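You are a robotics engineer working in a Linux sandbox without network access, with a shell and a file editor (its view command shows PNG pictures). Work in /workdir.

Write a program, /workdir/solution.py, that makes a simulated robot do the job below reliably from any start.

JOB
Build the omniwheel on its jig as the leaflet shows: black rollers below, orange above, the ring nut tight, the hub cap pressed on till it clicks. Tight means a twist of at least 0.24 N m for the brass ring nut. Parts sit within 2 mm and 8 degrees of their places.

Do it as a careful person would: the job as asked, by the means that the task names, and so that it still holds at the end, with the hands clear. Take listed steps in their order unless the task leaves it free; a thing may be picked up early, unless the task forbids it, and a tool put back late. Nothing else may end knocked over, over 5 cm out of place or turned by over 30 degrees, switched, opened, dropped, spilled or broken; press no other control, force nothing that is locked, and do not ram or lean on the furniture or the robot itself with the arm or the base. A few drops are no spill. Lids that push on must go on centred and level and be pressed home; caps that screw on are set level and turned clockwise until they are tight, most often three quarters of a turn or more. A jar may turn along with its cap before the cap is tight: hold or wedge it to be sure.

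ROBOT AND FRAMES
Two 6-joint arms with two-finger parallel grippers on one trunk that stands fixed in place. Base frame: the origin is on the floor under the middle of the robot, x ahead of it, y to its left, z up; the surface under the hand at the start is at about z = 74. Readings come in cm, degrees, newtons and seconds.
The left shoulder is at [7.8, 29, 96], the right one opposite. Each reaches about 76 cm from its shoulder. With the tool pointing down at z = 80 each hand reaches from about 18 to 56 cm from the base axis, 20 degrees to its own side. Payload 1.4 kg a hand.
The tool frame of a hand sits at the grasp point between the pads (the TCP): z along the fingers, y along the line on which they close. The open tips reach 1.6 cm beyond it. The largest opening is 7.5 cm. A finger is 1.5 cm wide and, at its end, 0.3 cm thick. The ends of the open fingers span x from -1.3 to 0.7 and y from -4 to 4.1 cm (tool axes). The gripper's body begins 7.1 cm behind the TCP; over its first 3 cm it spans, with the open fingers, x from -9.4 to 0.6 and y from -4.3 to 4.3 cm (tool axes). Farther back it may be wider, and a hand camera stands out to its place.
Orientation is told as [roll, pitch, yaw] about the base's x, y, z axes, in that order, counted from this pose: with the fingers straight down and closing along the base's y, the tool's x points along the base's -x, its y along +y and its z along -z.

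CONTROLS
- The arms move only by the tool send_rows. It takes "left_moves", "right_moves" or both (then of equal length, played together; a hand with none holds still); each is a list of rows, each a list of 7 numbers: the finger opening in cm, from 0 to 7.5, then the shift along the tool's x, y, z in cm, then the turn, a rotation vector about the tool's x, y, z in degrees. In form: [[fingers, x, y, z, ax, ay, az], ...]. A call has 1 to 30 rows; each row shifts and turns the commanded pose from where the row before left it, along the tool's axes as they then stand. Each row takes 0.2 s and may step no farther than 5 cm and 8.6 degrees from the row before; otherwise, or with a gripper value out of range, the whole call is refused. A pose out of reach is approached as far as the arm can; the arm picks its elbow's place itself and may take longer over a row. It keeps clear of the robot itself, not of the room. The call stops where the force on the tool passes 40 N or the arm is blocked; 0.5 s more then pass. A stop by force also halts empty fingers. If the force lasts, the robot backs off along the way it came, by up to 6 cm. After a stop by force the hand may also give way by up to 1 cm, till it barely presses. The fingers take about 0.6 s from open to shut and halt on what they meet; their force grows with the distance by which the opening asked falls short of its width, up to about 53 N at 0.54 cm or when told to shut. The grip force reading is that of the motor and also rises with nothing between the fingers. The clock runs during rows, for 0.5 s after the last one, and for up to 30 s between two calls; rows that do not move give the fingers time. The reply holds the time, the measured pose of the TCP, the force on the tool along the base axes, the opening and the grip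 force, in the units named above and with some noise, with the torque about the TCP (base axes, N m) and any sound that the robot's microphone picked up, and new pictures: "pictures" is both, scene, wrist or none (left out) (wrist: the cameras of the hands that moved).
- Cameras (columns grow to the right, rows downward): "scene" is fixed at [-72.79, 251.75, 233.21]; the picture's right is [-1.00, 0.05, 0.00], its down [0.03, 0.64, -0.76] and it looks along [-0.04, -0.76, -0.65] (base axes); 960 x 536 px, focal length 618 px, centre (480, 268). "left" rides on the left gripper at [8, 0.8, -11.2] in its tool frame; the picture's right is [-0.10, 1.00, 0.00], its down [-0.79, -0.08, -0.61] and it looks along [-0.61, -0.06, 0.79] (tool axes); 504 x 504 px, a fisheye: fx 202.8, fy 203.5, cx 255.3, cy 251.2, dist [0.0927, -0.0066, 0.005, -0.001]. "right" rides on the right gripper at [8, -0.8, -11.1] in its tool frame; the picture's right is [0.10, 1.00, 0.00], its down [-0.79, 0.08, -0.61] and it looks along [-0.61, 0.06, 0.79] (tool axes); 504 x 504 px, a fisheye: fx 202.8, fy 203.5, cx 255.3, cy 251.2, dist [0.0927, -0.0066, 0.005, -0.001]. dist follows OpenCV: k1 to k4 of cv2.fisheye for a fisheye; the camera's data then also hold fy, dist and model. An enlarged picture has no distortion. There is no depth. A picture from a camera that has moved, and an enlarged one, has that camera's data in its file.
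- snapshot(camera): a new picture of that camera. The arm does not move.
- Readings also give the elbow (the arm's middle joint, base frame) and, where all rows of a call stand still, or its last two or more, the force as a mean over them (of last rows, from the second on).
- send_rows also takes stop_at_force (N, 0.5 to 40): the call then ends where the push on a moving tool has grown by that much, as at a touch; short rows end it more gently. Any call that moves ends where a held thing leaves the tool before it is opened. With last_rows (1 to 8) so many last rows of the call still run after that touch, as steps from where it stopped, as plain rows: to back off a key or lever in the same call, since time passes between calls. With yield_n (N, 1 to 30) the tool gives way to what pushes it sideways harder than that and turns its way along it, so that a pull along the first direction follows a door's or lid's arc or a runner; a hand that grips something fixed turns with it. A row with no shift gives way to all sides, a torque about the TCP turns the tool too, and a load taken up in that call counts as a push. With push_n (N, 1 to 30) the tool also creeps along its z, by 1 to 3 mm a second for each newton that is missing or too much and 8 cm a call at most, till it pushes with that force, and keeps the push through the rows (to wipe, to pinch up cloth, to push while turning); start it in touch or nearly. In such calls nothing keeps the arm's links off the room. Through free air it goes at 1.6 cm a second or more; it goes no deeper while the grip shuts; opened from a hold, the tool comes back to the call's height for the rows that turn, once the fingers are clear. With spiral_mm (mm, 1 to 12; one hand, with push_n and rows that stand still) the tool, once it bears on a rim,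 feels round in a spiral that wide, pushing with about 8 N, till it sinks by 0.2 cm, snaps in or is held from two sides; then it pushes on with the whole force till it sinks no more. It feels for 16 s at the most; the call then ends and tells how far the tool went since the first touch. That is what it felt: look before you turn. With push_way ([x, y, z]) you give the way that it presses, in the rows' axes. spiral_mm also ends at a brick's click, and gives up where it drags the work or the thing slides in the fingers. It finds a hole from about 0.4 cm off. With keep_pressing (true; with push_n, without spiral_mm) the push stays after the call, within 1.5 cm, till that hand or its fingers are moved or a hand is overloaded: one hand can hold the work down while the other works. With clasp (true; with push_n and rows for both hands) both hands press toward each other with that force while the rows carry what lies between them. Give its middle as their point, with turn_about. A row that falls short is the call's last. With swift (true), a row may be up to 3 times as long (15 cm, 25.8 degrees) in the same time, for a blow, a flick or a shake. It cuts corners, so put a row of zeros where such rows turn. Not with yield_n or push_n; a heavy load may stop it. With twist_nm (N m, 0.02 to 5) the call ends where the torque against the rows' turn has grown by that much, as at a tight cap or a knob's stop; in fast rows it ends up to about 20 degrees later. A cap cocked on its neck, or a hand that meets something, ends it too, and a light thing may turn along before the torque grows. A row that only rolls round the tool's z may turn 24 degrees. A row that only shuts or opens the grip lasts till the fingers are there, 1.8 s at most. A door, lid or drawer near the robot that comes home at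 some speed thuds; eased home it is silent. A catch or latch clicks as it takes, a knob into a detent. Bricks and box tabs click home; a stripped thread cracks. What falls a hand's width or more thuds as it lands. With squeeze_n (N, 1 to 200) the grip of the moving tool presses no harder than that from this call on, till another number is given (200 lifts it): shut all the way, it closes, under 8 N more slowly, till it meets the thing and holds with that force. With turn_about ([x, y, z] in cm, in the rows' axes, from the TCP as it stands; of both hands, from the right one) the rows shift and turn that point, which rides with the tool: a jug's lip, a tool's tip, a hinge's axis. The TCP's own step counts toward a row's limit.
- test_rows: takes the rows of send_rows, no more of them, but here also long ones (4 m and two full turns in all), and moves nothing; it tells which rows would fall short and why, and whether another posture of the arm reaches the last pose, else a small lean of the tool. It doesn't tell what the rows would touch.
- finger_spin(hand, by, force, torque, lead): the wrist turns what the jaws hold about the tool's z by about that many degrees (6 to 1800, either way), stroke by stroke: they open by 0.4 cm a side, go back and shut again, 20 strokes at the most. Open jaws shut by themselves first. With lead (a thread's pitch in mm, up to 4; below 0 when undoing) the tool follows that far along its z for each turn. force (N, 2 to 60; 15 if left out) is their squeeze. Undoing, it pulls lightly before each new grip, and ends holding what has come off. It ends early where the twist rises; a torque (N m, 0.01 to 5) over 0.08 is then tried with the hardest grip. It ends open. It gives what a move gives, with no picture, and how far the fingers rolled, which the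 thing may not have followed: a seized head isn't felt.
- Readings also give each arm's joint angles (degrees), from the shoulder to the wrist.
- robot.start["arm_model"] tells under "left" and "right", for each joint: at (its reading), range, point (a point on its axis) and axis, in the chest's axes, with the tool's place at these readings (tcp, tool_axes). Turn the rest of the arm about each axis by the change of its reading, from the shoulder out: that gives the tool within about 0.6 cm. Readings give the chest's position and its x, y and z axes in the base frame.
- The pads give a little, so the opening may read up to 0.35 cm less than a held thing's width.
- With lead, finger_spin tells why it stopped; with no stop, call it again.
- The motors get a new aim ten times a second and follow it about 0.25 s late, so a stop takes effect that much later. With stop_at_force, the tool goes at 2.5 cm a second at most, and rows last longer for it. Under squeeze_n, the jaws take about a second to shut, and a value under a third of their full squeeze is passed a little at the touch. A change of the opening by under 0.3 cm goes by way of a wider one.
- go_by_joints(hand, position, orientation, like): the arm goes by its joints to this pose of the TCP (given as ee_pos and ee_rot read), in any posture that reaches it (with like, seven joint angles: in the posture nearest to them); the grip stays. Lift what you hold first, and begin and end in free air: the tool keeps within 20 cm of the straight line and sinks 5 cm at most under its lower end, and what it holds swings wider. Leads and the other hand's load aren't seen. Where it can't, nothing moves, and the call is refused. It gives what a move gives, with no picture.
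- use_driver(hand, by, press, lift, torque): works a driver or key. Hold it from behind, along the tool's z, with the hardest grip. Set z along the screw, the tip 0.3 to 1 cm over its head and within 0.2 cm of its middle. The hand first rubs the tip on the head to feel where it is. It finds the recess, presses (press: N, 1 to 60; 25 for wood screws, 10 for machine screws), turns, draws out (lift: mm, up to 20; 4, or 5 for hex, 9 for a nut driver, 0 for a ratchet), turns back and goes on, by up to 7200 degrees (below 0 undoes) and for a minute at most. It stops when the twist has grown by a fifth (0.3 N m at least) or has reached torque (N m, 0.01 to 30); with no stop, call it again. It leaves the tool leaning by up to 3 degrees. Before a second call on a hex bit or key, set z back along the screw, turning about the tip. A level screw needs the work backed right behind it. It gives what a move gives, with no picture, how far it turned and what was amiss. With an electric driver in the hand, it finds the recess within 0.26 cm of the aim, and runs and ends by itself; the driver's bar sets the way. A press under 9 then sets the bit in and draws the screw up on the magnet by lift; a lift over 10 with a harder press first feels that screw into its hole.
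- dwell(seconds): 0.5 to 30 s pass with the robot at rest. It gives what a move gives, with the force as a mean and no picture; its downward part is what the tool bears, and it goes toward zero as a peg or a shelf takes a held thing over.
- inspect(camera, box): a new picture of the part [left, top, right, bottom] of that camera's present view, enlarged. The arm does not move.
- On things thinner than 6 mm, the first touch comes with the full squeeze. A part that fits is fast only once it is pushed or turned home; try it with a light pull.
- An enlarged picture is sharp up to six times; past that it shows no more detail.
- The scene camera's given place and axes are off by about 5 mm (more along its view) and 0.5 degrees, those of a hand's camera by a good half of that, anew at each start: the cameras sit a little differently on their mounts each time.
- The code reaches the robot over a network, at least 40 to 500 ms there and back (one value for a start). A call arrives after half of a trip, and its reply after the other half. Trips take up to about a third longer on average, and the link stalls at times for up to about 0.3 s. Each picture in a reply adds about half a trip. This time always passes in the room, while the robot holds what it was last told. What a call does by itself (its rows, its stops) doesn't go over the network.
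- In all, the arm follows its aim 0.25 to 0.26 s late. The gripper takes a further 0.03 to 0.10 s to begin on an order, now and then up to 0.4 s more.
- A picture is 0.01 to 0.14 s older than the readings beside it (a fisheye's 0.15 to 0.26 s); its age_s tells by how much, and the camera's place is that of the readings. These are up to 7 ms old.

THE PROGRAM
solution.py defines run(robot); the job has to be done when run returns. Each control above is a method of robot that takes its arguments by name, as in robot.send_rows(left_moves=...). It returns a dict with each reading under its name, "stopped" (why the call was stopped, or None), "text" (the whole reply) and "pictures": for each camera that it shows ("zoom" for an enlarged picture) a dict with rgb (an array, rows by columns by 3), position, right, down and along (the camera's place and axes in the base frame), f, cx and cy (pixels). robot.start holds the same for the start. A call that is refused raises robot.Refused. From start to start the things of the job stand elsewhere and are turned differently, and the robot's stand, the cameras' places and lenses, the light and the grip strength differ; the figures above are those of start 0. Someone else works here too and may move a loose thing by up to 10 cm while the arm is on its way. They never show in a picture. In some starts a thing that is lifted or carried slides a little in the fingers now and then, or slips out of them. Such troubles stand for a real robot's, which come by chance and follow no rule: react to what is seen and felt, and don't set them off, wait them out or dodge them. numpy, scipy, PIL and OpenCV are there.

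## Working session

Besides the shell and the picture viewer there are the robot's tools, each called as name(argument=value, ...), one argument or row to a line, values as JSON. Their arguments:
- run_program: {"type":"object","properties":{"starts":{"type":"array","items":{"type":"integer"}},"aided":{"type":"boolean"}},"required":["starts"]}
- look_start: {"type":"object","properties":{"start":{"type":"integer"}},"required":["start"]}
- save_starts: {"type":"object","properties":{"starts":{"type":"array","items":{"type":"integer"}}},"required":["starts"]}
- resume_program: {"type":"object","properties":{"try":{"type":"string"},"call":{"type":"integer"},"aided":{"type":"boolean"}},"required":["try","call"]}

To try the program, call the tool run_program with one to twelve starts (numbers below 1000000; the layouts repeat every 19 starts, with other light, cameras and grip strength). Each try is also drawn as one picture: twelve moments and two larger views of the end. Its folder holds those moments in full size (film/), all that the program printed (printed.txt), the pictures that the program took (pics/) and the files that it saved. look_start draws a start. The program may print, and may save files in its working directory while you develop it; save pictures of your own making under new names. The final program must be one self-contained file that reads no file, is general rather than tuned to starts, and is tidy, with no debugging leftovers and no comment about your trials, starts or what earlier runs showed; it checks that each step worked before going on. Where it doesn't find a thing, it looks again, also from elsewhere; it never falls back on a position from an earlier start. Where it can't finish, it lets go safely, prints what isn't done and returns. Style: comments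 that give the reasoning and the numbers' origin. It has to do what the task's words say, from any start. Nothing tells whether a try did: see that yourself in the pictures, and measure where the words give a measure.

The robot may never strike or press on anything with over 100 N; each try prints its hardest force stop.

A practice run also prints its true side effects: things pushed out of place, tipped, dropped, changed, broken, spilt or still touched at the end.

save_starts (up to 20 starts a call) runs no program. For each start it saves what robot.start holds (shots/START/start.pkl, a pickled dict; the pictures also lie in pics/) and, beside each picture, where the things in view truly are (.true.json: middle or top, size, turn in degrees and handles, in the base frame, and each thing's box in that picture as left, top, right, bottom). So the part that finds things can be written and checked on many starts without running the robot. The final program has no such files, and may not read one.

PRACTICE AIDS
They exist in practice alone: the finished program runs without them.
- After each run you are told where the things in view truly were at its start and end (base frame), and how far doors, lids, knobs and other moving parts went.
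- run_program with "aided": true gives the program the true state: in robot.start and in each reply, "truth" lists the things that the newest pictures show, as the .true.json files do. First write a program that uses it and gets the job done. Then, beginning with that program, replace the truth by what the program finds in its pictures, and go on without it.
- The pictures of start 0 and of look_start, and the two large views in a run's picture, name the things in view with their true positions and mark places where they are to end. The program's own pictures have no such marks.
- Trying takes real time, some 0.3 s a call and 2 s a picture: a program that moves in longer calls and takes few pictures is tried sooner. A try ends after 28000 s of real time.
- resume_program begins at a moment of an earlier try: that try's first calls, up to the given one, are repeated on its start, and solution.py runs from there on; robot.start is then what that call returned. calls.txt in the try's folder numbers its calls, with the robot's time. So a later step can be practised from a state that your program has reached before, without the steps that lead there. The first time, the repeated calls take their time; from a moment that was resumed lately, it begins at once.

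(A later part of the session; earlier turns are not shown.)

```bash
cd /workdir && awk -F'[][ ]' '$2>=120 && $2<=140' runs/040_start146/notes.txt | cut -c1-260; echo ......; awk -F'[][ ]' '$2>=290 && $2<=470' runs/040_start146/notes.txt | cut -c1-260
```

```text
[120 175]    fingers 7.11 -> 7.15 0.0
[121 177]     glide [-0.45  0.03  1.22] err [-0.12  0.08  0.1 ] rot 0.07 F [-2.2  0.4  0.1] Tz -0.05
[125 181]   work True sup [0.67 0.67 0.61 0.6  0.6 ] off [-0.33  0.16  0.09  0.44  0.96 -1.35]
[125 181]   work True sup [0.6  0.6  0.58 0.58 0.57] off [-0.16 -0.01  0.06 -0.8   0.56 -0.2 ]
[125 181]   sits grey disc 0 0.49 0.51 [-0.04 -0.01  0.07  0.29 -0.48  0.14]
[125 181] INSTALLED grey disc
[127 185]  refine black roller left True sup 0.72 moved [-0.04 -0.11  0.06 -0.06 -0.05  0.1 ] at [30.42 15.79 75.08]
[127 185] PLAN black roller [30.42 15.79 75.08] left w 2.0 open 3.5 drop 0.22 p35/r6 p25/r42 seat 3 [-3.56 -1.83  4.17] 0.6s
[129 188]  refine black roller left True sup 0.72 moved [-0.17  0.09  0.15  0.12  0.1   0.06] at [30.25 15.88 75.23]
[130 190]     glide [-0.1   0.26 -0.94] err [-0.17 -0.04 -0.1 ] rot 0.4 F [ 2.3 -1.2 -2.6] Tz -0.02
[131 191]     glide [0.17 0.04 0.1 ] err [ 0.01 -0.05 -0.04] rot 0.24 F [0.6 0.2 1.7] Tz 0.06
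[132 193]    STOPPED stopped in row 9 (left hand): the force on the tool passed its limit at 40 N (the readings are from after the stop); the commanded pose is now the measured one
[132 193]     glide [-0.01  0.05 -1.66] err [-0.14  0.09 -0.04] rot 0.26 F [-0.3  0.1  0.7] Tz -0.05
[133 194]     glide [ 0.14 -0.09  0.04] err [-0.16  0.05 -0.05] rot 0.31 F [-2.4  1.7  2.3] Tz -0.02
[134 196]     glide [ 0.16 -0.05  0.05] err [-0.15  0.08 -0.05] rot 0.35 F [-0.9  0.9  4.3] Tz 0.02
[135 197]     glide [ 0.15 -0.08  0.05] err [-0.13  0.09 -0.04] rot 0.38 F [0.8 0.4 0.1] Tz -0.04
[136 198]     glide [ 0.13 -0.09  0.04] err [-0.15  0.08 -0.05] rot 0.32 F [-0.9  0.6  0.2] Tz 0.0
[137 199]     glide [ 0.15 -0.08  0.05] err [-0.15  0.07 -0.05] rot 0.29 F [-0.6 -0.8  0.5] Tz 0.01
[138 200]     glide [ 0.15 -0.07  0.05] err [0.05 0.02 0.03] rot 0.29 F [-2.6  0.   0.7] Tz 0.05
[139 202]    fingers 0 -> 1.85 16.2
......
[290 469]     glide [-0.06  0.25 -0.99] err [-0.  -0.2  0. ] rot 0.16 F [-2.7 -0.4  0.4] Tz -0.02
[291 470]     glide [ 0.   0.2 -0. ] err [-0.   -0.11 -0.05] rot 0.04 F [ 0.4 -0.5 -0.8] Tz 0.0
[292 473]     push 2 F [ 9.5  0.3 -1.8] T [ 0.    0.08 -0.04] yaw 179.28 lag [ 1.04 -0.13  2.9  -0.28 -4.75 -0.06] z 76.52 gap 0.0
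[292 473]     glide [ 0.    0.11 -0.35] err [-0.08 -0.11 -0.03] rot 0.2 F [ 9.5  0.3 -1.8] Tz -0.04
[293 476]     push 2 F [-1.4 -1.2  2.5] T [-0.02 -0.05  0.01] yaw 179.06 lag [ 1.13 -0.74  3.   -0.78 -5.   -1.36] z 76.82 gap 0.0
[293 476]     glide [-3.39  0.36  0.03] err [-0.04 -0.76  0.28] rot 1.52 F [-1.4 -1.2  2.5] Tz 0.01
[294 479]     glide [0.  0.  1.5] err [-0.11 -0.06 -0.15] rot 0.29 F [ 0.1 -0.6  0.3] Tz 0.03
[296 482]  refine black roller left True sup 0.76 moved [  0.12  -0.39   0.06   0.73   0.09 -13.21] at [77.94 28.7  75.15]
[296 482] PLAN black roller [77.94 28.7  75.15] NONE 0.2s
[296 482] PLAN black roller [77.94 28.7  75.15] NONE 0.6s
[296 482] PLAN black roller [77.94 28.7  75.15] NONE 0.3s
[296 482] REACH black roller [77.94 28.7  75.15] axis -81.73 ('left', np.float64(65.99999999999999), 2.0)
[298 487]  refine black roller left True sup 0.69 moved [-0.06 -0.03 -0.05 -0.4  -0.04 -0.82] at [77.88 28.68 75.1 ]
[299 489]     glide [ 0.01  0.27 -0.96] err [ 0.09 -0.1   0.2 ] rot 0.37 F [ 4.8  1.5 -1. ] Tz -0.01
[300 490]     glide [-0.09  0.1  -0.2 ] err [-0.04 -0.12 -0.02] rot 0.06 F [ 2.2  0.7 -0.9] Tz 0.02
[301 492]     push 2 F [-1.5  0.3  1.7] T [0.   0.06 0.03] yaw 178.75 lag [ 1.03 -0.09  2.76 -0.21 -3.81 -0.09] z 76.47 gap 0.0
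[301 492]     glide [ 0.04  0.12 -0.38] err [-0.11 -0.1  -0.08] rot 0.69 F [-1.5  0.3  1.7] Tz 0.03
[302 495]     push 2 F [-2.  -0.5  1.6] T [-0.01 -0.07  0.05] yaw 178.73 lag [ 1.26 -0.39  2.83 -0.44 -4.75 -0.63] z 76.73 gap 0.0
[302 495]     glide [-3.3   0.24  0.08] err [ 0.1  -0.41  0.18] rot 0.69 F [-2.  -0.5  1.6] Tz 0.05
[303 498]     glide [0.  0.  1.5] err [-0.2  -0.06 -0.31] rot 0.68 F [-0.8 -0.4  0.7] Tz 0.01
[305 502]  refine black roller left True sup 0.71 moved [ 0.34 -0.15  0.11  0.55  0.04 -2.42] at [76.52 28.59 75.2 ]
[305 502] PLAN black roller [76.52 28.59 75.2 ] NONE 0.6s
[305 502] PLAN black roller [76.52 28.59 75.2 ] left w 1.94 open 2.54 drop 0.0 p14/r42 p20/r0 seat 1 [-12.31 -10.2    1.  ] 1.8s
[307 506]  refine black roller left True sup 0.8 moved [-0.13 -0.07 -0.07 -0.29 -0.02 -0.85] at [76.39 28.53 75.13]
[308 508]     glide [-0.21  0.21 -1.49] err [0.09 0.03 0.21] rot 0.2 F [ 9.2 -0.2 -0.7] Tz 0.01
[309 509]     glide [-0.09 -0.03 -0.21] err [ 0.09  0.08 -0.01] rot 0.36 F [ 0.5 -0.5 -0.3] Tz 0.0
[310 512]     glide [-0.09 -0.08 -1.69] err [-0.01 -0.    0.1 ] rot 0.18 F [-2.8 -0.1  0.5] Tz 0.03
[311 514]    fingers 0 -> 1.69 16.2
[312 518]    STOPPED stopped in row 20 (left hand): the held thing left the tool; the commanded pose is now the measured one
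[312 518] !SLIPPED [53.28  5.43 82.41] 0.06
[313 520]    fingers 2.54 -> 2.58 0.0
[314 522]     glide [-0.49  0.41  1.13] err [ 0.12 -0.01 -0.08] rot 0.2 F [ 0.1 -0.1  0. ] Tz 0.0
[320 526]  measure black roller left [57.  5. 74.] [57.3   5.3  75.19] tilt 0.22 sup 0.48 col 0.98
[322 529]  measure black roller left [57.3   5.3  74.19] [57.65  4.75 74.92] tilt 0.04 sup 0.38 col 0.97
[322 529]  refine black roller left True sup 0.47 moved [  0.35  -0.55  -0.27  -0.24   0.04 151.5 ] at [57.65  4.75 74.92]
[322 529] PLAN black roller [57.65  4.75 74.92] NONE 1.9s
[322 529] PLAN black roller [57.65  4.75 74.92] right w 3.2 open 4.7 drop 0.0 p42/r0 p-0/r0 seat 1 [-12.31 -10.2    1.  ] 2.2s
[326 541]  measure black roller right [57.65  4.75 73.92] [57.36  5.78 74.03] tilt 2.77 sup 0.29 col 0.91
[326 541]  refine black roller right False sup 0.31 moved [0. 0. 0. 0. 0. 0.] at [57.65  4.75 74.92]
[326 541] !nopick
[330 551]  measure black roller left [57.65  4.75 73.92] [57.43  4.87 75.02] tilt 10.51 sup 0.47 col 0.97
[330 551]  refine black roller left True sup 0.47 moved [-0.23  0.12  0.1  -0.7  10.45  1.46] at [57.43  4.87 75.02]
[330 551] PLAN black roller [57.43  4.87 75.02] NONE 1.2s
[330 551] PLAN black roller [57.43  4.87 75.02] right w 3.2 open 4.2 drop 0.0 p43/r9 p-0/r0 seat 1 [-12.31 -10.2    1.  ] 2.5s
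[334 563]  measure black roller right [57.43  4.87 74.02] [57.52  6.39 74.06] tilt 8.16 sup 0.3 col 0.92
[334 563]  refine black roller right False sup 0.31 moved [0. 0. 0. 0. 0. 0.] at [57.43  4.87 75.02]
[334 563] !nopick
[338 574]  measure black roller left [57.43  4.87 74.02] [57.44  4.96 75.17] tilt 10.04 sup 0.47 col 0.97
[338 574]  refine black roller left True sup 0.47 moved [ 0.05  0.07  0.11 -1.97  0.81  0.18] at [57.47  4.95 75.13]
[338 574] PLAN black roller [57.47  4.95 75.13] NONE 1.9s
[338 574] PLAN black roller [57.47  4.95 75.13] left w 2.0 open 3.0 drop 0.0 p23/r23 p35/r-6 seat 1 [-12.31 -10.2    1.  ] 2.5s
[340 578]  measure black roller left [57.47  4.95 74.13] [57.27  5.17 75.03] tilt 0.13 sup 0.33 col 0.97
[340 578]  refine black roller left False sup 0.33 moved [0. 0. 0. 0. 0. 0.] at [57.47  4.95 75.13]
[340 578] !nopick
[341 578]  measure black roller left [57.47  4.95 74.13] [57.31  5.17 75.08] tilt 0.1 sup 0.33 col 0.97
[341 578]  refine black roller left False sup 0.34 moved [0. 0. 0. 0. 0. 0.] at [57.47  4.95 75.13]
[346 585]  measure black roller left [57.  5. 74.] [57.45  5.34 75.08] tilt 0.06 sup 0.49 col 0.97
[348 588]  measure black roller left [57.45  5.34 74.08] [57.2   4.96 75.01] tilt 0.07 sup 0.38 col 0.97
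[348 588]  refine black roller left False sup 0.46 moved [0. 0. 0. 0. 0. 0.] at [57.45  5.34 75.08]
[353 592]  measure black roller left [57.5  5.  74. ] [57.41  5.3  75.11] tilt 0.07 sup 0.49 col 0.97
[355 595]  measure black roller left [57.41  5.3  74.11] [57.44  4.94 74.97] tilt 0.17 sup 0.4 col 0.97
[355 595]  refine black roller left True sup 0.45 moved [  0.03  -0.37  -0.14   0.14  -0.01 152.51] at [57.44  4.94 74.97]
[355 595] PLAN black roller [57.44  4.94 74.97] NONE 0.7s
[355 595] PLAN black roller [57.44  4.94 74.97] right w 3.2 open 4.7 drop 0.0 p42/r0 p-0/r0 seat 1 [-12.31 -10.2    1.  ] 2.8s
[359 607]  measure black roller right [57.44  4.94 73.97] [57.7   6.45 74.21] tilt 3.48 sup 0.29 col 0.95
[359 607]  refine black roller right False sup 0.31 moved [0. 0. 0. 0. 0. 0.] at [57.44  4.94 74.97]
[359 607] !nopick
[363 617]  measure black roller left [57.44  4.94 73.97] [57.69  4.89 74.96] tilt 0.08 sup 0.4 col 0.97
[363 617]  refine black roller left True sup 0.47 moved [ 0.2  -0.03  0.06  0.    0.01  0.39] at [57.64  4.91 75.02]
[363 617] PLAN black roller [57.64  4.91 75.02] NONE 1.6s
[363 617] PLAN black roller [57.64  4.91 75.02] right w 3.2 open 4.7 drop 0.0 p42/r0 p-0/r0 seat 1 [-12.31 -10.2    1.  ] 1.0s
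[367 629]  measure black roller right [57.64  4.91 74.02] [57.63  6.54 74.1 ] tilt 3.82 sup 0.31 col 0.96
[367 629]  refine black roller right False sup 0.31 moved [0. 0. 0. 0. 0. 0.] at [57.64  4.91 75.02]
[367 629] !nopick
[371 640]  measure black roller left [57.64  4.91 74.02] [57.34  4.89 74.95] tilt 0.07 sup 0.4 col 0.97
[371 640]  refine black roller left True sup 0.47 moved [-0.3  -0.02 -0.07 -0.11 -0.23 -6.09] at [57.34  4.89 74.95]
[371 640] PLAN black roller [57.34  4.89 74.95] NONE 2.2s
[371 640] PLAN black roller [57.34  4.89 74.95] right w 3.2 open 4.7 drop 0.0 p36/r-0 p-0/r0 seat 1 [-12.31 -10.2    1.  ] 2.6s
[375 652]  measure black roller right [57.34  4.89 73.95] [57.27  5.15 75.01] tilt 0.01 sup 0.26 col 0.99
[375 652]  refine black roller right False sup 0.32 moved [0. 0. 0. 0. 0. 0.] at [57.34  4.89 74.95]
[375 652] !nopick
[379 662]  measure black roller left [57.34  4.89 73.95] [57.41  4.99 74.9 ] tilt 0.01 sup 0.39 col 0.97
[379 662]  refine black roller left True sup 0.46 moved [ 0.04  0.09 -0.03  0.04  0.07  0.37] at [57.38  4.98 74.92]
[379 662] PLAN black roller [57.38  4.98 74.92] NONE 1.1s
[379 662] PLAN black roller [57.38  4.98 74.92] right w 3.2 open 4.7 drop 0.0 p36/r0 p-0/r0 seat 1 [-12.31 -10.2    1.  ] 0.7s
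[383 674]  measure black roller right [57.38  4.98 73.92] [57.28  5.09 75.22] tilt 6.99 sup 0.31 col 0.99
[383 674]  refine black roller right False sup 0.31 moved [0. 0. 0. 0. 0. 0.] at [57.38  4.98 74.92]
[383 674] !nopick
[387 684]  measure black roller left [57.38  4.98 73.92] [57.67  5.   74.92] tilt 0.12 sup 0.38 col 0.97
[387 684]  refine black roller left True sup 0.46 moved [0.2  0.04 0.09 0.04 0.07 0.1 ] at [57.58  5.03 75.01]
[387 684] PLAN black roller [57.58  5.03 75.01] NONE 1.5s
[387 684] PLAN black roller [57.58  5.03 75.01] right w 3.2 open 4.7 drop 0.0 p36/r0 p-0/r0 seat 1 [-12.31 -10.2    1.  ] 4.4s
[391 697]  measure black roller right [57.58  5.03 74.01] [57.29  5.44 74.93] tilt 0.01 sup 0.29 col 1.0
[391 697]  refine black roller right False sup 0.3 moved [0. 0. 0. 0. 0. 0.] at [57.58  5.03 75.01]
[391 697] !nopick
[395 708]  measure black roller left [57.58  5.03 74.01] [57.4   5.09 74.97] tilt 10.64 sup 0.48 col 0.97
[395 708]  refine black roller left True sup 0.48 moved [-0.18  0.07 -0.04  0.19 10.55  6.74] at [57.4   5.09 74.97]
[395 708] PLAN black roller [57.4   5.09 74.97] NONE 0.5s
[395 708] PLAN black roller [57.4   5.09 74.97] left w 2.0 open 3.5 drop 0.0 p25/r-10 p35/r-6 seat 1 [-12.31 -10.2    1.  ] 1.0s
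[397 712]  measure black roller left [57.4   5.09 73.97] [56.94  6.92 75.03] tilt 0.01 sup 0.41 col 0.02
[397 712]  refine black roller left False sup 0.41 moved [0. 0. 0. 0. 0. 0.] at [57.4   5.09 74.97]
[397 712] !nopick
[399 714]  measure black roller left [57.4   5.09 73.97] [57.67  5.07 75.04] tilt 0.03 sup 0.43 col 0.97
[399 714]  refine black roller left True sup 0.43 moved [ 0.09  0.06  0.32 -1.33 -0.23  0.19] at [57.49  5.16 75.28]
[399 714] PLAN black roller [57.49  5.16 75.28] NONE 0.9s
[399 714] PLAN black roller [57.49  5.16 75.28] left w 2.0 open 3.5 drop 0.0 p33/r6 p42/r-6 seat 1 [-12.31 -10.2    1.  ] 0.5s
[401 718]  measure black roller left [57.49  5.16 74.28] [56.87  5.42 74.89] tilt 0.11 sup 0.29 col 0.8
[401 718]  refine black roller left False sup 0.34 moved [0. 0. 0. 0. 0. 0.] at [57.49  5.16 75.28]
[401 718] !nopick
[403 720]  measure black roller left [57.49  5.16 74.28] [57.14  5.26 74.74] tilt 11.14 sup 0.47 col 0.97
[403 720]  refine black roller left True sup 0.47 moved [-0.34  0.1  -0.54  1.6   0.76  1.27] at [57.14  5.26 74.74]
[403 720] PLAN black roller [57.14  5.26 74.74] NONE 0.7s
[403 720] PLAN black roller [57.14  5.26 74.74] left w 2.0 open 3.5 drop 0.0 p25/r2 p35/r-6 seat 1 [-12.31 -10.2    1.  ] 2.0s
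[405 724]  measure black roller left [57.14  5.26 73.74] [57.1   5.26 75.12] tilt 0.14 sup 0.32 col 0.99
[405 724]  refine black roller left False sup 0.38 moved [0. 0. 0. 0. 0. 0.] at [57.14  5.26 74.74]
[405 724] !nopick
[406 724]  measure black roller left [57.14  5.26 73.74] [57.15  5.23 75.27] tilt 0.22 sup 0.3 col 0.99
[406 724]  refine black roller left False sup 0.37 moved [0. 0. 0. 0. 0. 0.] at [57.14  5.26 74.74]
[411 731]  measure black roller left [57.  5. 74.] [57.31  5.2  75.12] tilt 0.13 sup 0.48 col 0.97
[413 733]  measure black roller left [57.  5. 74.] [57.11  5.19 75.13] tilt 0.04 sup 0.41 col 0.97
[417 742]  measure black roller right [ 54.5 -35.5  74.8] [ 55.48 -37.47  75.03] tilt 0.3 sup 0.19 col 0.95
[418 742]  measure black roller right [ 55. -38.  74.] [ 56.14 -37.63  74.99] tilt 0.02 sup 0.22 col 1.0
[422 750]  measure black roller left [51.    9.   78.45] [49.85  7.93 79.4 ] tilt 2.92 sup 0.26 col 0.36
[425 753]   learn left 5 miss [ 0.03  0.01 -0.   -0.17 -0.11  0.03] left [ 0.01  0.02  0.   -0.06 -0.07  0.04] d4 -0.44
[428 755]   learn left 5 miss [-0.03 -0.1   0.13 -0.64 -1.26 -0.12] left [-0.03 -0.1   0.04 -0.5  -1.04 -0.09] d4 -0.2
[431 758]   learn left 5 miss [ 0.03 -0.12 -0.06 -0.32 -0.22 -0.14] left [ 0.03 -0.08 -0.05 -0.25 -0.18 -0.13] d4 -0.24
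[437 764]   learn left 5 miss [-0.1  -0.    0.13  0.    0.34 -0.1 ] left [-0.09  0.01  0.11  0.06  0.32 -0.09] d4 -0.2
[439 767]   learn left 6 miss [-0.18 -0.11  0.25 -0.65  0.58 -0.04] left [-0.15 -0.05  0.18 -0.47  0.5  -0.03] d4 -0.3
[444 775]   learn right 5 miss [ 0.09  0.05 -0.11  0.14  0.02  0.08] left [ 0.07  0.04 -0.11  0.1   0.02  0.08] d4 1.37
[447 777]   learn right 5 miss [ 0.07  0.11 -0.01  0.84 -0.03  0.14] left [ 0.04  0.07 -0.01  0.66  0.02  0.14] d4 1.48
[454 784]   learn right 5 miss [ 0.03 -0.05  0.02  0.2  -0.09 -0.18] left [ 0.   -0.06  0.02  0.09 -0.06 -0.16] d4 1.46
[460 798]  measure black roller left [57.5  5.  74. ] [57.43  5.22 75.02] tilt 0.01 sup 0.45 col 0.96
[462 800]  measure black roller left [57.5  5.  74. ] [57.05  5.36 75.51] tilt 10.34 sup 0.48 col 0.97
[462 800] !survey lacks
[463 800]  measure black roller left [57.05  5.36 74.51] [56.88  5.38 75.49] tilt 10.78 sup 0.46 col 0.97
[463 800]  refine black roller left True sup 0.46 moved [-0.15  0.02 -0.03  1.82  0.19 -0.12] at [56.9   5.38 75.48]
[463 800] PLAN black roller [56.9   5.38 75.48] right w 2.0 open 3.5 drop 0.38 p31/r10 p35/r30 seat 5 [ 3.46 -2.01  4.17] 0.8s
[467 814]  measure black roller right [56.9   5.38 74.48] [57.21  4.98 74.97] tilt 0.03 sup 0.28 col 1.0
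[467 814]  refine black roller right False sup 0.29 moved [0. 0. 0. 0. 0. 0.] at [56.9   5.38 75.48]
[467 814] !nopick
```

```bash
cd /workdir && cat src/j_build.py
```

```text
# ---------------------------------------------------------------- building the wheel

WORK_SUPPORT = 0.3      # the wheel has many edges between parts of like colour, and more in the hand's shadow
# Standard deviations of poses: the arm's remaining error, the hub's play in its socket, and a part's in its seat.
WORK_AT_REST = np.array([0.3, 0.3, 0.2, 1, 1, 3])
PLAY_IN_JIG = np.array([0.15, 0.15, 0.1, 1.5, 1.5, 3])
PLAY_IN_SEAT = np.array([0.06, 0.06, 0.03, 0.5, 0.5, 1.5])
# The torque reading holds up to about 0.15 N m of the joints' friction, so this much leaves the 0.24 N m a wide margin.
TIGHT = 0.5


def in_axes_of(pose, spread):
    axes = np.kron(np.eye(2), pose[:3, :3])
    return axes * spread ** 2 @ axes.T


def turned_about(point, angle, pose):
    return shift(*point) @ rz(angle) @ shift(*-point) @ pose


class Assembler(Handler):
    """Fitted parts are kept at their nominal poses. Each picture of the wheel tells how far the arm finds it off them."""

    def seats_of(self, kind):
        return self.every(kind.holder)[0].pose @ kind.seats

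    def free_seats(self, kind):
        taken = [thing.seat for thing in self.every(kind)]
        costs = [np.inf if number in taken else 0 for number in range(kind.count)]
        return Target(self.seats_of(kind), costs, kind.entry + 1, kind.drops)

    # ---- seeing the work

    def sight_work(self, view, doubtful=None):
        """Moves the view to where it fits the jig and the wheel, and gives the motion from their nominal
        pose to the one at which the arm finds them. None if the picture doesn't show them, or the wheel is tipped."""
        pivot, offset = raised(self.jig.pose, 4), np.eye(4)
        wheel = [part for part in self.wheel() if part is not doubtful]
        stages = [([self.jig, *wheel], WORK_AT_REST, [(0, 0.25), (0, 0.6)])]
        if wheel:
            stages.append((wheel, PLAY_IN_JIG, [(yaw, 0.3) for yaw in (-3.5, 0, 3.5)]))
        for parts, spread, starts in stages:
            group = Group([(part.kind.shape, inv(pivot) @ part.pose) for part in parts])
            others = self.bodies(*parts) + ([(self.held.kind.shape, inv(offset) @ self.held.pose)] if self.held else [])
            fit = best_of(fit_pose(view, group, pivot @ rz(yaw), spread, others, reach) for yaw, reach in starts)
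            view.move(pivot @ inv(fit.pose))
            offset = offset @ fit.pose @ inv(pivot)
        return offset if fit.support > WORK_SUPPORT and tilt_of(offset) < 2.2 else None

    def sight_held(self, view, tool):
        """Finds how the part lies between the fingers, since it may have slid."""
        shape, spread = self.held.kind.shape, in_axes_of(tool, IN_HAND)
        starts = product((self.in_hand, inv(self.grip.tool)), (0.08, 0.2, 0.5))
        fit = best_of(fit_pose(view, shape, tool @ start, spread, self.bodies(), reach) for start, reach in starts)
        if fit.support > GOOD_SUPPORT:
            self.in_hand = inv(tool) @ fit.pose
        return fit.support > GOOD_SUPPORT

    def line_up(self, arm, seat, seen_before=True):
        """From a picture of the held part and the work: the tool's pose that has the part in this seat,
        and how far over that the fingers must let go. None if the picture doesn't show them."""
        held, kind = self.held, self.held.kind
        self.check_held(arm)
        held.pose = arm.pose @ self.in_hand
        view = arm.zoom((held.middle, min(kind.shape.radius, 5) + 0.6), (self.every(kind.holder)[0].middle, 5.3))
        offset = self.sight_work(view)
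        if offset is None:
            return None
        # Close to a far seat, the hub hides the part; then the last sight of it has to do.
        if not self.sight_held(view, inv(offset) @ arm.pose) and not seen_before:
            return None
        tool = most_like(self.seats_of(kind)[seat] @ kind.turns @ inv(self.in_hand), arm.pose)
        _, drop = place_cost(self, held, Grip(inv(self.in_hand), self.grip.width), tool, (kind.drops[0], kind.mouth), np.inf)
        return offset @ tool, drop

    def sits(self, arm, views, part):
        """Whether the pictures show the part in its seat, and no better anywhere near it."""
        kind, others = part.kind, self.bodies(part)
        snug = fit_pose(views, kind.shape, part.pose, PLAY_IN_SEAT, others, 0.15)
        starts = [part.pose @ shift(0, aside, up) for aside, up in ((0, 0.2), (-0.3, 0.45), (0.3, 0.45))]
        loose = best_of(fit_pose(views, kind.shape, start, ON_THE_WORK, others, 0.25) for start in starts)
        off = difference(most_like(part.pose @ kind.turns, loose.pose), loose.pose)
        # The job allows 2 mm and 8 degrees.
        astray = (norm(off[:3]) > 0.2 or norm(off[3:]) > 7) and loose.support > snug.support + 0.06
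        return snug.support > WORK_SUPPORT and not astray and (kind.count == 1 or coloured(arm, views, kind, part.pose, others) > 0.5)

    def inspect(self, arm, kind):
        """Looks from two sides, and in doubt from three more, whether the fitted parts of this kind sit.
        Those that don't are loose parts again, wherever they lie."""
        doubtful = [part for part in self.wheel() if part.kind is kind]
        middle = np.r_[self.jig.middle[:2], doubtful[0].middle[2]]
        for leans in ((-20, 20), (32, 5, -32)):
            views = [self.look(arm, middle, 7, 25, lean) for lean in leans]
            offsets = {view: self.sight_work(view, doubtful[0] if kind.count == 1 else None) for view in views}
            clear = [view for view in views if offsets[view] is not None]
            doubtful = [part for part in doubtful if not (clear and self.sits(arm, clear, part))]
            if not doubtful:
                # The hub can turn by some degrees in its socket.
                for part in self.wheel():
                    part.pose = turned_about(self.jig.middle, yaw_of(offsets[clear[0]]), part.pose)
                return
            if len(leans) == 2:
                self.right_wheel(arm)
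        for part in doubtful:
            part.seat, others = None, self.bodies(part)
            starts = [part.pose @ shift(0, aside, up) for aside in (-0.4, 0.4) for up in np.arange(0.4, kind.mouth + 0.3, 0.5)]
            fit = best_of(fit_pose(views, kind.shape, start, ON_SOMETHING, others, 0.4) for start in starts)
            part.pose, part.covariance = fit.pose, fit.covariance
            if fit.support < GOOD_SUPPORT:
                self.lose(part, middle)

    def right_wheel(self, arm):
        """If the hub has climbed onto the rim of its socket, which tips it by 9 degrees, takes the wheel by its top and sets it back."""
        hub, wheel = self.every(WHEEL_HUB)[0], self.wheel()
        group, others = Group([(part.kind.shape, inv(hub.pose) @ part.pose) for part in wheel]), self.bodies(*wheel)
        starts = np.array([hub.pose] + [nudged(hub.pose, [0, 0, 0.3, *tilt, 0]) for tilt in polar(9, range(0, 360, 30))])
        view = self.look(arm, hub.middle, 7, 25)
        fit = best_fit(view, group, np.concatenate([starts @ rz(yaw) for yaw in (0, -8, 8, -16, 16)]), ON_THE_WORK, 1.0, others)
        if fit.support < WORK_SUPPORT or tilt_of(fit.pose) < 3:
            return
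        headings = heading_to(arm, hub.middle) - yaw_of(fit.pose) + np.array([-30, 0, 30])
        grips = np.array([grip.tool for grip in pitched_grips((0, 0, STUD_TOP), headings, 1.3, 1.54)])
        seat = most_like(self.seats_of(WHEEL_HUB)[0] @ WHEEL_HUB.turns, fit.pose)
        costs = posture_costs(arm, fit.pose @ grips, HOVER) + posture_costs(arm, seat @ grips, 1)
        grip = grips[np.argmin(costs + [palm_cost(self, fit.pose @ grip, [(group, fit.pose)]) for grip in grips])]
        arm.opening = 4.6       # wide enough for the nut, if that is on already
        self.travel(arm, raised(fit.pose @ grip, 2), descent=1)
        fit = fit_pose(arm.zoom((hub.middle, 7)), group, fit.pose, fit.covariance + np.diag(TRAINED_ARM ** 2), others, 0.3)
        arm.settle(fit.pose @ grip, 0.12)
        arm.set_fingers(0, squeeze_n=SQUEEZE)
        arm.burden = sum(part.kind.weight for part in wheel)
        arm.settle(raised(seat @ grip, SOCKET_DEPTH + 0.2), 0.1, SLOWLY)
        arm.glide(seat @ grip, SLOWLY)
        arm.burden = 0.0
        arm.glide(seat @ grip, SLOWLY)
        arm.set_fingers(4.6)
        for part, (_, on_hub) in zip(wheel, group.bodies):
            part.pose = seat @ on_hub

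    # ---- fitting a part

    def lower(self, arm, goal, drop):
        """Down by stages. The arm is soft, so a part that is caught only holds it back, with about 3 N for each cm.
        A part on the wheel's axis is then turned to and fro, which lets it find its way."""
        kind = self.held.kind
        for height in [*np.arange(kind.mouth - 0.8, drop + 0.4, -1.3), drop]:
            stage = raised(goal, height)
            arm.glide(stage, SLOWLY)
            if arm.pose[2, 3] > stage[2, 3] + 0.35 and kind.count == 1:
                axis = (stage @ self.in_hand)[:3, 3]
                arm.follow(*[[arm.joints_for(turned_about(axis, angle, stage))] for angle in (2, 4, 1, -2, -4, -1, 3, -3, 0)])
            self.check_held(arm)
            if arm.pose[2, 3] > stage[2, 3] + 0.35:
                return False
        return True

    def height_in_seat(self, arm, seat):
        """How far a picture shows the held part over its seat; infinite unless it is right in line with it."""
        sight = self.line_up(arm, seat)
        if sight is None:
            return np.inf
        seated = sight[0] @ self.in_hand
        off = difference(seated, arm.pose @ self.in_hand)
        leeway = [0.3, 0.19] if self.held.kind.shape is ROLLER else 0.16       # the fit's play and the picture's error
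        return off[2] if norm(off[:2] @ rz(yaw_of(seated))[:2, :2] / leeway) < 1 and norm(off[3:]) < 5 else np.inf

    def press_cap(self, arm):
        """Presses harder step by step till the cap clicks, which takes about 11 N.
        Should the click go unheard, the cap has to be seen in its seat after the hardest press."""
        joints = arm.joints
        for force in (4, 8, 12, 15, 18):
            reply = arm.follow([joints], press=force, stride=1, squeeze_n=2 * SQUEEZE)
            clicked = any(sound in str(reply.get("heard")) for sound in ("snap", "click"))
            if clicked or reply["stopped"]:
                break
        arm.follow([joints], press=1.5, stride=1)
        return clicked or (not reply["stopped"] and self.height_in_seat(arm, 0) < 0.1)

    def insert(self, arm, place):
        """Steers the held part over its seat by sight and lowers it; where it catches, lifts it and tries again."""
        kind = self.held.kind
        for height in (1, 4):
            self.travel(arm, raised(place.tool, kind.entry + height), descent=1)
            sight = self.line_up(arm, place.seat, seen_before=False)
            if sight:
                break
        else:
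            return False
        if kind.entry > kind.mouth:
            arm.settle(raised(sight[0], kind.entry + 0.4), 0.15)
        # Seen end on, a roller's place along its axis may be off by as much as its pocket allows, so later tries vary that.
        for along in (0, 0, -0.1, 0.1, -0.17, 0.17):
            arm.settle(raised(sight[0], kind.mouth + 0.3), 0.12)
            goal, drop = sight = self.line_up(arm, place.seat) or sight
            goal = goal @ shift(*along * (kind.shape is ROLLER) * self.in_hand[:3, 0])
            # A part that has slid far in the fingers leaves them no room, or asks for a pose that the arm can't take.
            if drop is None or arm.settle(raised(goal, kind.mouth + 0.3)) > 0.5:
                break
            if self.lower(arm, goal, drop) and self.height_in_seat(arm, place.seat) < drop + 0.3:
                if kind is not HUB_CAP or self.press_cap(arm):
                    return True
        return False

    # ---- the nut

    def sight_nut(self, arm, nut):
        """The nut's place as the arm finds it, and its height over its seat. None if it isn't on the stud."""
        view = arm.zoom((nut.middle - [0, 0, 1.5], 5.5))
        offset = self.sight_work(view)
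        starts = [raised(nut.pose, -sunk) for sunk in (-0.15, 0.15)]
        fit = best_of(fit_pose(view, NUT, start, [0.1, 0.1, 0.3, 3, 3, 1], self.bodies(nut), 0.3) for start in starts)
        if offset is None or fit.support < WORK_SUPPORT + 0.05:
            return None, None
        nut.pose = fit.pose
        return (offset @ fit.pose)[:3, 3], fit.pose[2, 3] - self.seats_of(RING_NUT)[0, 2, 3]

    def tighten(self, arm, stroke):
        """Turns on in small steps; once the nut stands, the soft arm winds up by about 0.13 N m a degree. True when tight."""
        angle = 3
        while angle < len(stroke) and not arm.follow([stroke[angle]], press=3)["stopped"]:
            if arm.torque[2] >= TIGHT:
                return True
            angle += int(np.clip((TIGHT - arm.torque[2]) / 0.13 + 1, 1, 4))
        return False

    def screw_down(self, nut):
        """Runs the nut down stroke by stroke with a light grip, then tightens it with a hard one. True when it is tight."""
        arm, grip, first, last = widest_stroke(self, nut)
        seat = self.seats_of(RING_NUT)[0]
        nut.pose = raised(seat, np.clip(nut.pose[2, 3] - seat[2, 3], 0, THREAD))
        arm.opening = grip.width + 1.3
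        self.travel(arm, raised(shift(*nut.pose[:3, 3]) @ rz(first) @ grip.tool, 1.5), descent=1)
        stalled, turned, turned_low = False, 0, 0
        for _ in range(12 + int(9 * 360 / (first - last))):     # half again as many turns as the thread has
            place, height = self.sight_nut(arm, nut)
            # A nut that hasn't sunk in two and a half turns has missed the thread.
            if place is None or (turned > 900 and height > THREAD - 0.1):
                return False
            # A stroke's postures, degree by degree.
            stroke = [arm.joints_for(shift(*place) @ rz(yaw) @ grip.tool) for yaw in np.arange(first, last, -1)]
            home = height < 0.2 and (stalled or turned_low > 700)
            arm.settle(shift(*place) @ rz(first) @ grip.tool, 0.12)
            arm.set_fingers(0, squeeze_n=40 if home else 12)
            gripped = abs(arm.gap - grip.width) < 0.45
            tight = gripped and home and self.tighten(arm, stroke)
            if gripped and not home:
                # A stop takes a quarter of a second to act, so the last turn is made slowly.
                stopped = arm.follow(stroke[::4], swing=8.2 if height > 0.2 else 4, press=1.5, twist_nm=0.2)["stopped"]
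                stalled = bool(stopped)     # by the twist, or because the fingers have slid off a nut that stands
                turned += (first - last) * (not stopped)
                turned_low += (first - last) * (not stopped and height < 0.2)
            arm.follow([arm.joints])
            arm.set_fingers(grip.width + 1.3)
            if tight:
                return True
            arm.follow(stroke[np.argmin(norm(stroke - arm.joints))::-4])
        raise Unfinished("the ring nut won't run home")

    # ---- the order of work

    def next_part(self, kind):
        """The loose thing to deal with now: first what would be buried under the wheel or lies on it, then the handiest part."""
        def in_the_works(thing):
            low = thing.middle[2] < TABLE_Z + 3.5
            return norm((thing.middle - self.jig.middle)[:2]) < 7.5 and (kind in (WHEEL_HUB, GREY_DISC) or not low)

        things = [thing for thing in self.loose() if thing.kind is kind or (in_the_works(thing) and thing.setbacks < 2)]
        return min(things, key=lambda thing: (thing.setbacks + len(thing.tried_grips) // (6 if in_the_works(thing) else 2),
                                              not in_the_works(thing), thing.kind is kind, not thing.laid_ready,
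                                              norm(thing.middle - self.working.base)))

    def finish_off(self, thing, seat):
        """What is left to do once a part lies in its seat."""
        if thing.kind is not RING_NUT or self.screw_down(thing):
            thing.seat, thing.pose = seat, self.seats_of(thing.kind)[seat]
            self.inspect(self.working, thing.kind)
        else:
            self.right_wheel(self.working)

    def work_on(self, kind):
        """One step toward having all parts of this kind in their seats."""
        thing = self.next_part(kind)
        if not self.confirm(thing):
            return
        plan = None
        if thing.kind is kind:
            target = self.free_seats(kind)
            gaps = norm(target.seats[:, :3, 3] - thing.pose[:3, 3]) + target.costs
            # A nut that has taken the thread must not be lifted: the wheel would come along.
            threaded = kind is RING_NUT and gaps.min() < THREAD - 0.2
            if threaded or (gaps.min() < kind.drops[0] + 0.35 and not thing.doubted):
                thing.doubted = True
                return self.finish_off(thing, gaps.argmin())
            plan = make_plan(self, thing, target, EASY_COST * (1 + thing.laid_ready))
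        if plan is None:
            thing.setbacks += not self.move_aside(thing)
            if thing.setbacks > 3:
                raise Unfinished("neither hand can get at the " + thing.kind.name)
        elif self.pick_up(thing, plan[0]):
            if self.insert(self.working, plan[1]):
                self.let_go(self.working)
                self.finish_off(thing, plan[1].seat)
            else:
                self.put_away(self.working)
                thing.tried_grips = [plan[0].grip] * 2
                if self.wheel():
                    self.inspect(self.working, max((part.kind for part in self.wheel()), key=LEAFLET.index))

    def missing(self):
        """The kinds that aren't yet all in their seats, in the leaflet's order."""
        return [kind for kind in LEAFLET if sum(part.kind is kind for part in self.wheel()) < kind.count]

    def build(self):
        """Works through the leaflet. A part takes one to three steps, so the limits leave room for many setbacks."""
        steps, searches = dict.fromkeys(LEAFLET, 0), 0
        while self.missing():
            kind = self.missing()[0]
            steps[kind] += 1
            if steps[kind] > 20 + 5 * kind.count:
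                raise Unfinished("the %s won't go in" % kind.name)
            if not any(thing.kind is kind for thing in self.loose()):
                searches += 1
                if searches > 3:
                    raise Unfinished("a %s is nowhere to be seen" % kind.name)
                self.survey()
                continue
            searches = 0
            try:
                self.work_on(kind)
            except Slipped:
                self.recover(kind)

    def recover(self, kind):
        """A part that slipped over a free seat is looked for there first; any other, round the place where it fell."""
        fallen = self.held
        self.let_go(self.working)
        target = self.free_seats(kind)
        gaps = norm(target.seats[:, :2, 3] - fallen.pose[:2, 3]) + target.costs
        if fallen.kind is kind and gaps.min() < 1:
            fallen.pose = raised(target.seats[gaps.argmin()], kind.drops[0])
        else:
            self.lose(fallen, np.r_[fallen.middle[:2], TABLE_Z])

    def clear_off(self):
        """Lays down what is still held and takes the hands away."""
        if self.held:
            with suppress(Slipped):
                self.put_away(self.working)
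        self.held = None
        if self.working:
            self.park(self.working)


def run(robot):
    assembler = Assembler(robot)
    for stage in (assembler.build, assembler.clear_off):
        try:
            stage()
        except (Unfinished, robot.Refused) as trouble:
            print("Stopped:", trouble)
    if assembler.missing():
        print("Not fitted:", ", ".join(kind.name for kind in assembler.missing()))
    else:
        print("The omniwheel is built: all parts sit, the ring nut is tight and the hub cap is on.")
```

```bash
cd /workdir && ls runs/040_start146 | head -30; ls runs/040_start146/pics | wc -l; ls runs/040_start146/pics | tail -30; ls runs/040_start146/film; sed -n 318,345p runs/040_start146/calls.txt | cut -c1-150
```

```text
calls.txt
film
film.png
fin096.pkl
fin121.pkl
fin151.pkl
fin180.pkl
fin213.pkl
fin234.pkl
fin263.pkl
glances076.pkl
glances462.pkl
h085.pkl
h088.pkl
h094.pkl
h100.pkl
h100_98.pkl
h110.pkl
h113.pkl
h119.pkl
h125.pkl
h125_123.pkl
h142.pkl
h147.pkl
h149.pkl
h155.pkl
h155_153.pkl
h169.pkl
h171.pkl
h178.pkl
444
634_left.json
634_left.png
636_left.json
636_left.png
637_zoom.json
637_zoom.png
639_zoom.json
639_zoom.png
644_zoom.json
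644_zoom.png
648_zoom.json
648_zoom.png
652_zoom.json
652_zoom.png
656_zoom.json
656_zoom.png
660_zoom.json
660_zoom.png
665_zoom.json
665_zoom.png
667_zoom.json
667_zoom.png
669_zoom.json
669_zoom.png
673_zoom.json
673_zoom.png
677_zoom.json
677_zoom.png
681_zoom.json
681_zoom.png
00_0s.png
01_37s.png
02_93s.png
03_135s.png
04_191s.png
05_265s.png
06_410s.png
07_569s.png
08_704s.png
09_825s.png
10_1023s.png
11_1186s.png
318 526.1 s send_rows
319 526.2 s snapshot
320 526.5 s inspect
321 528.8 s send_rows
322 528.9 s inspect
323 535.4 s send_rows
324 536.2 s go_by_joints
325 540.9 s send_rows
326 541.0 s inspect
327 546.5 s send_rows
328 547.3 s go_by_joints
329 551.2 s send_rows
330 551.3 s inspect
331 557.5 s send_rows
332 558.3 s go_by_joints
333 563.2 s send_rows
334 563.3 s inspect
335 568.9 s send_rows
336 569.7 s go_by_joints
337 573.6 s send_rows
338 573.7 s inspect
339 578.0 s send_rows
340 578.1 s inspect
341 579.3 s inspect
342 582.6 s send_rows
343 582.8 s snapshot
344 584.8 s send_rows
345 584.9 s snapshot
```

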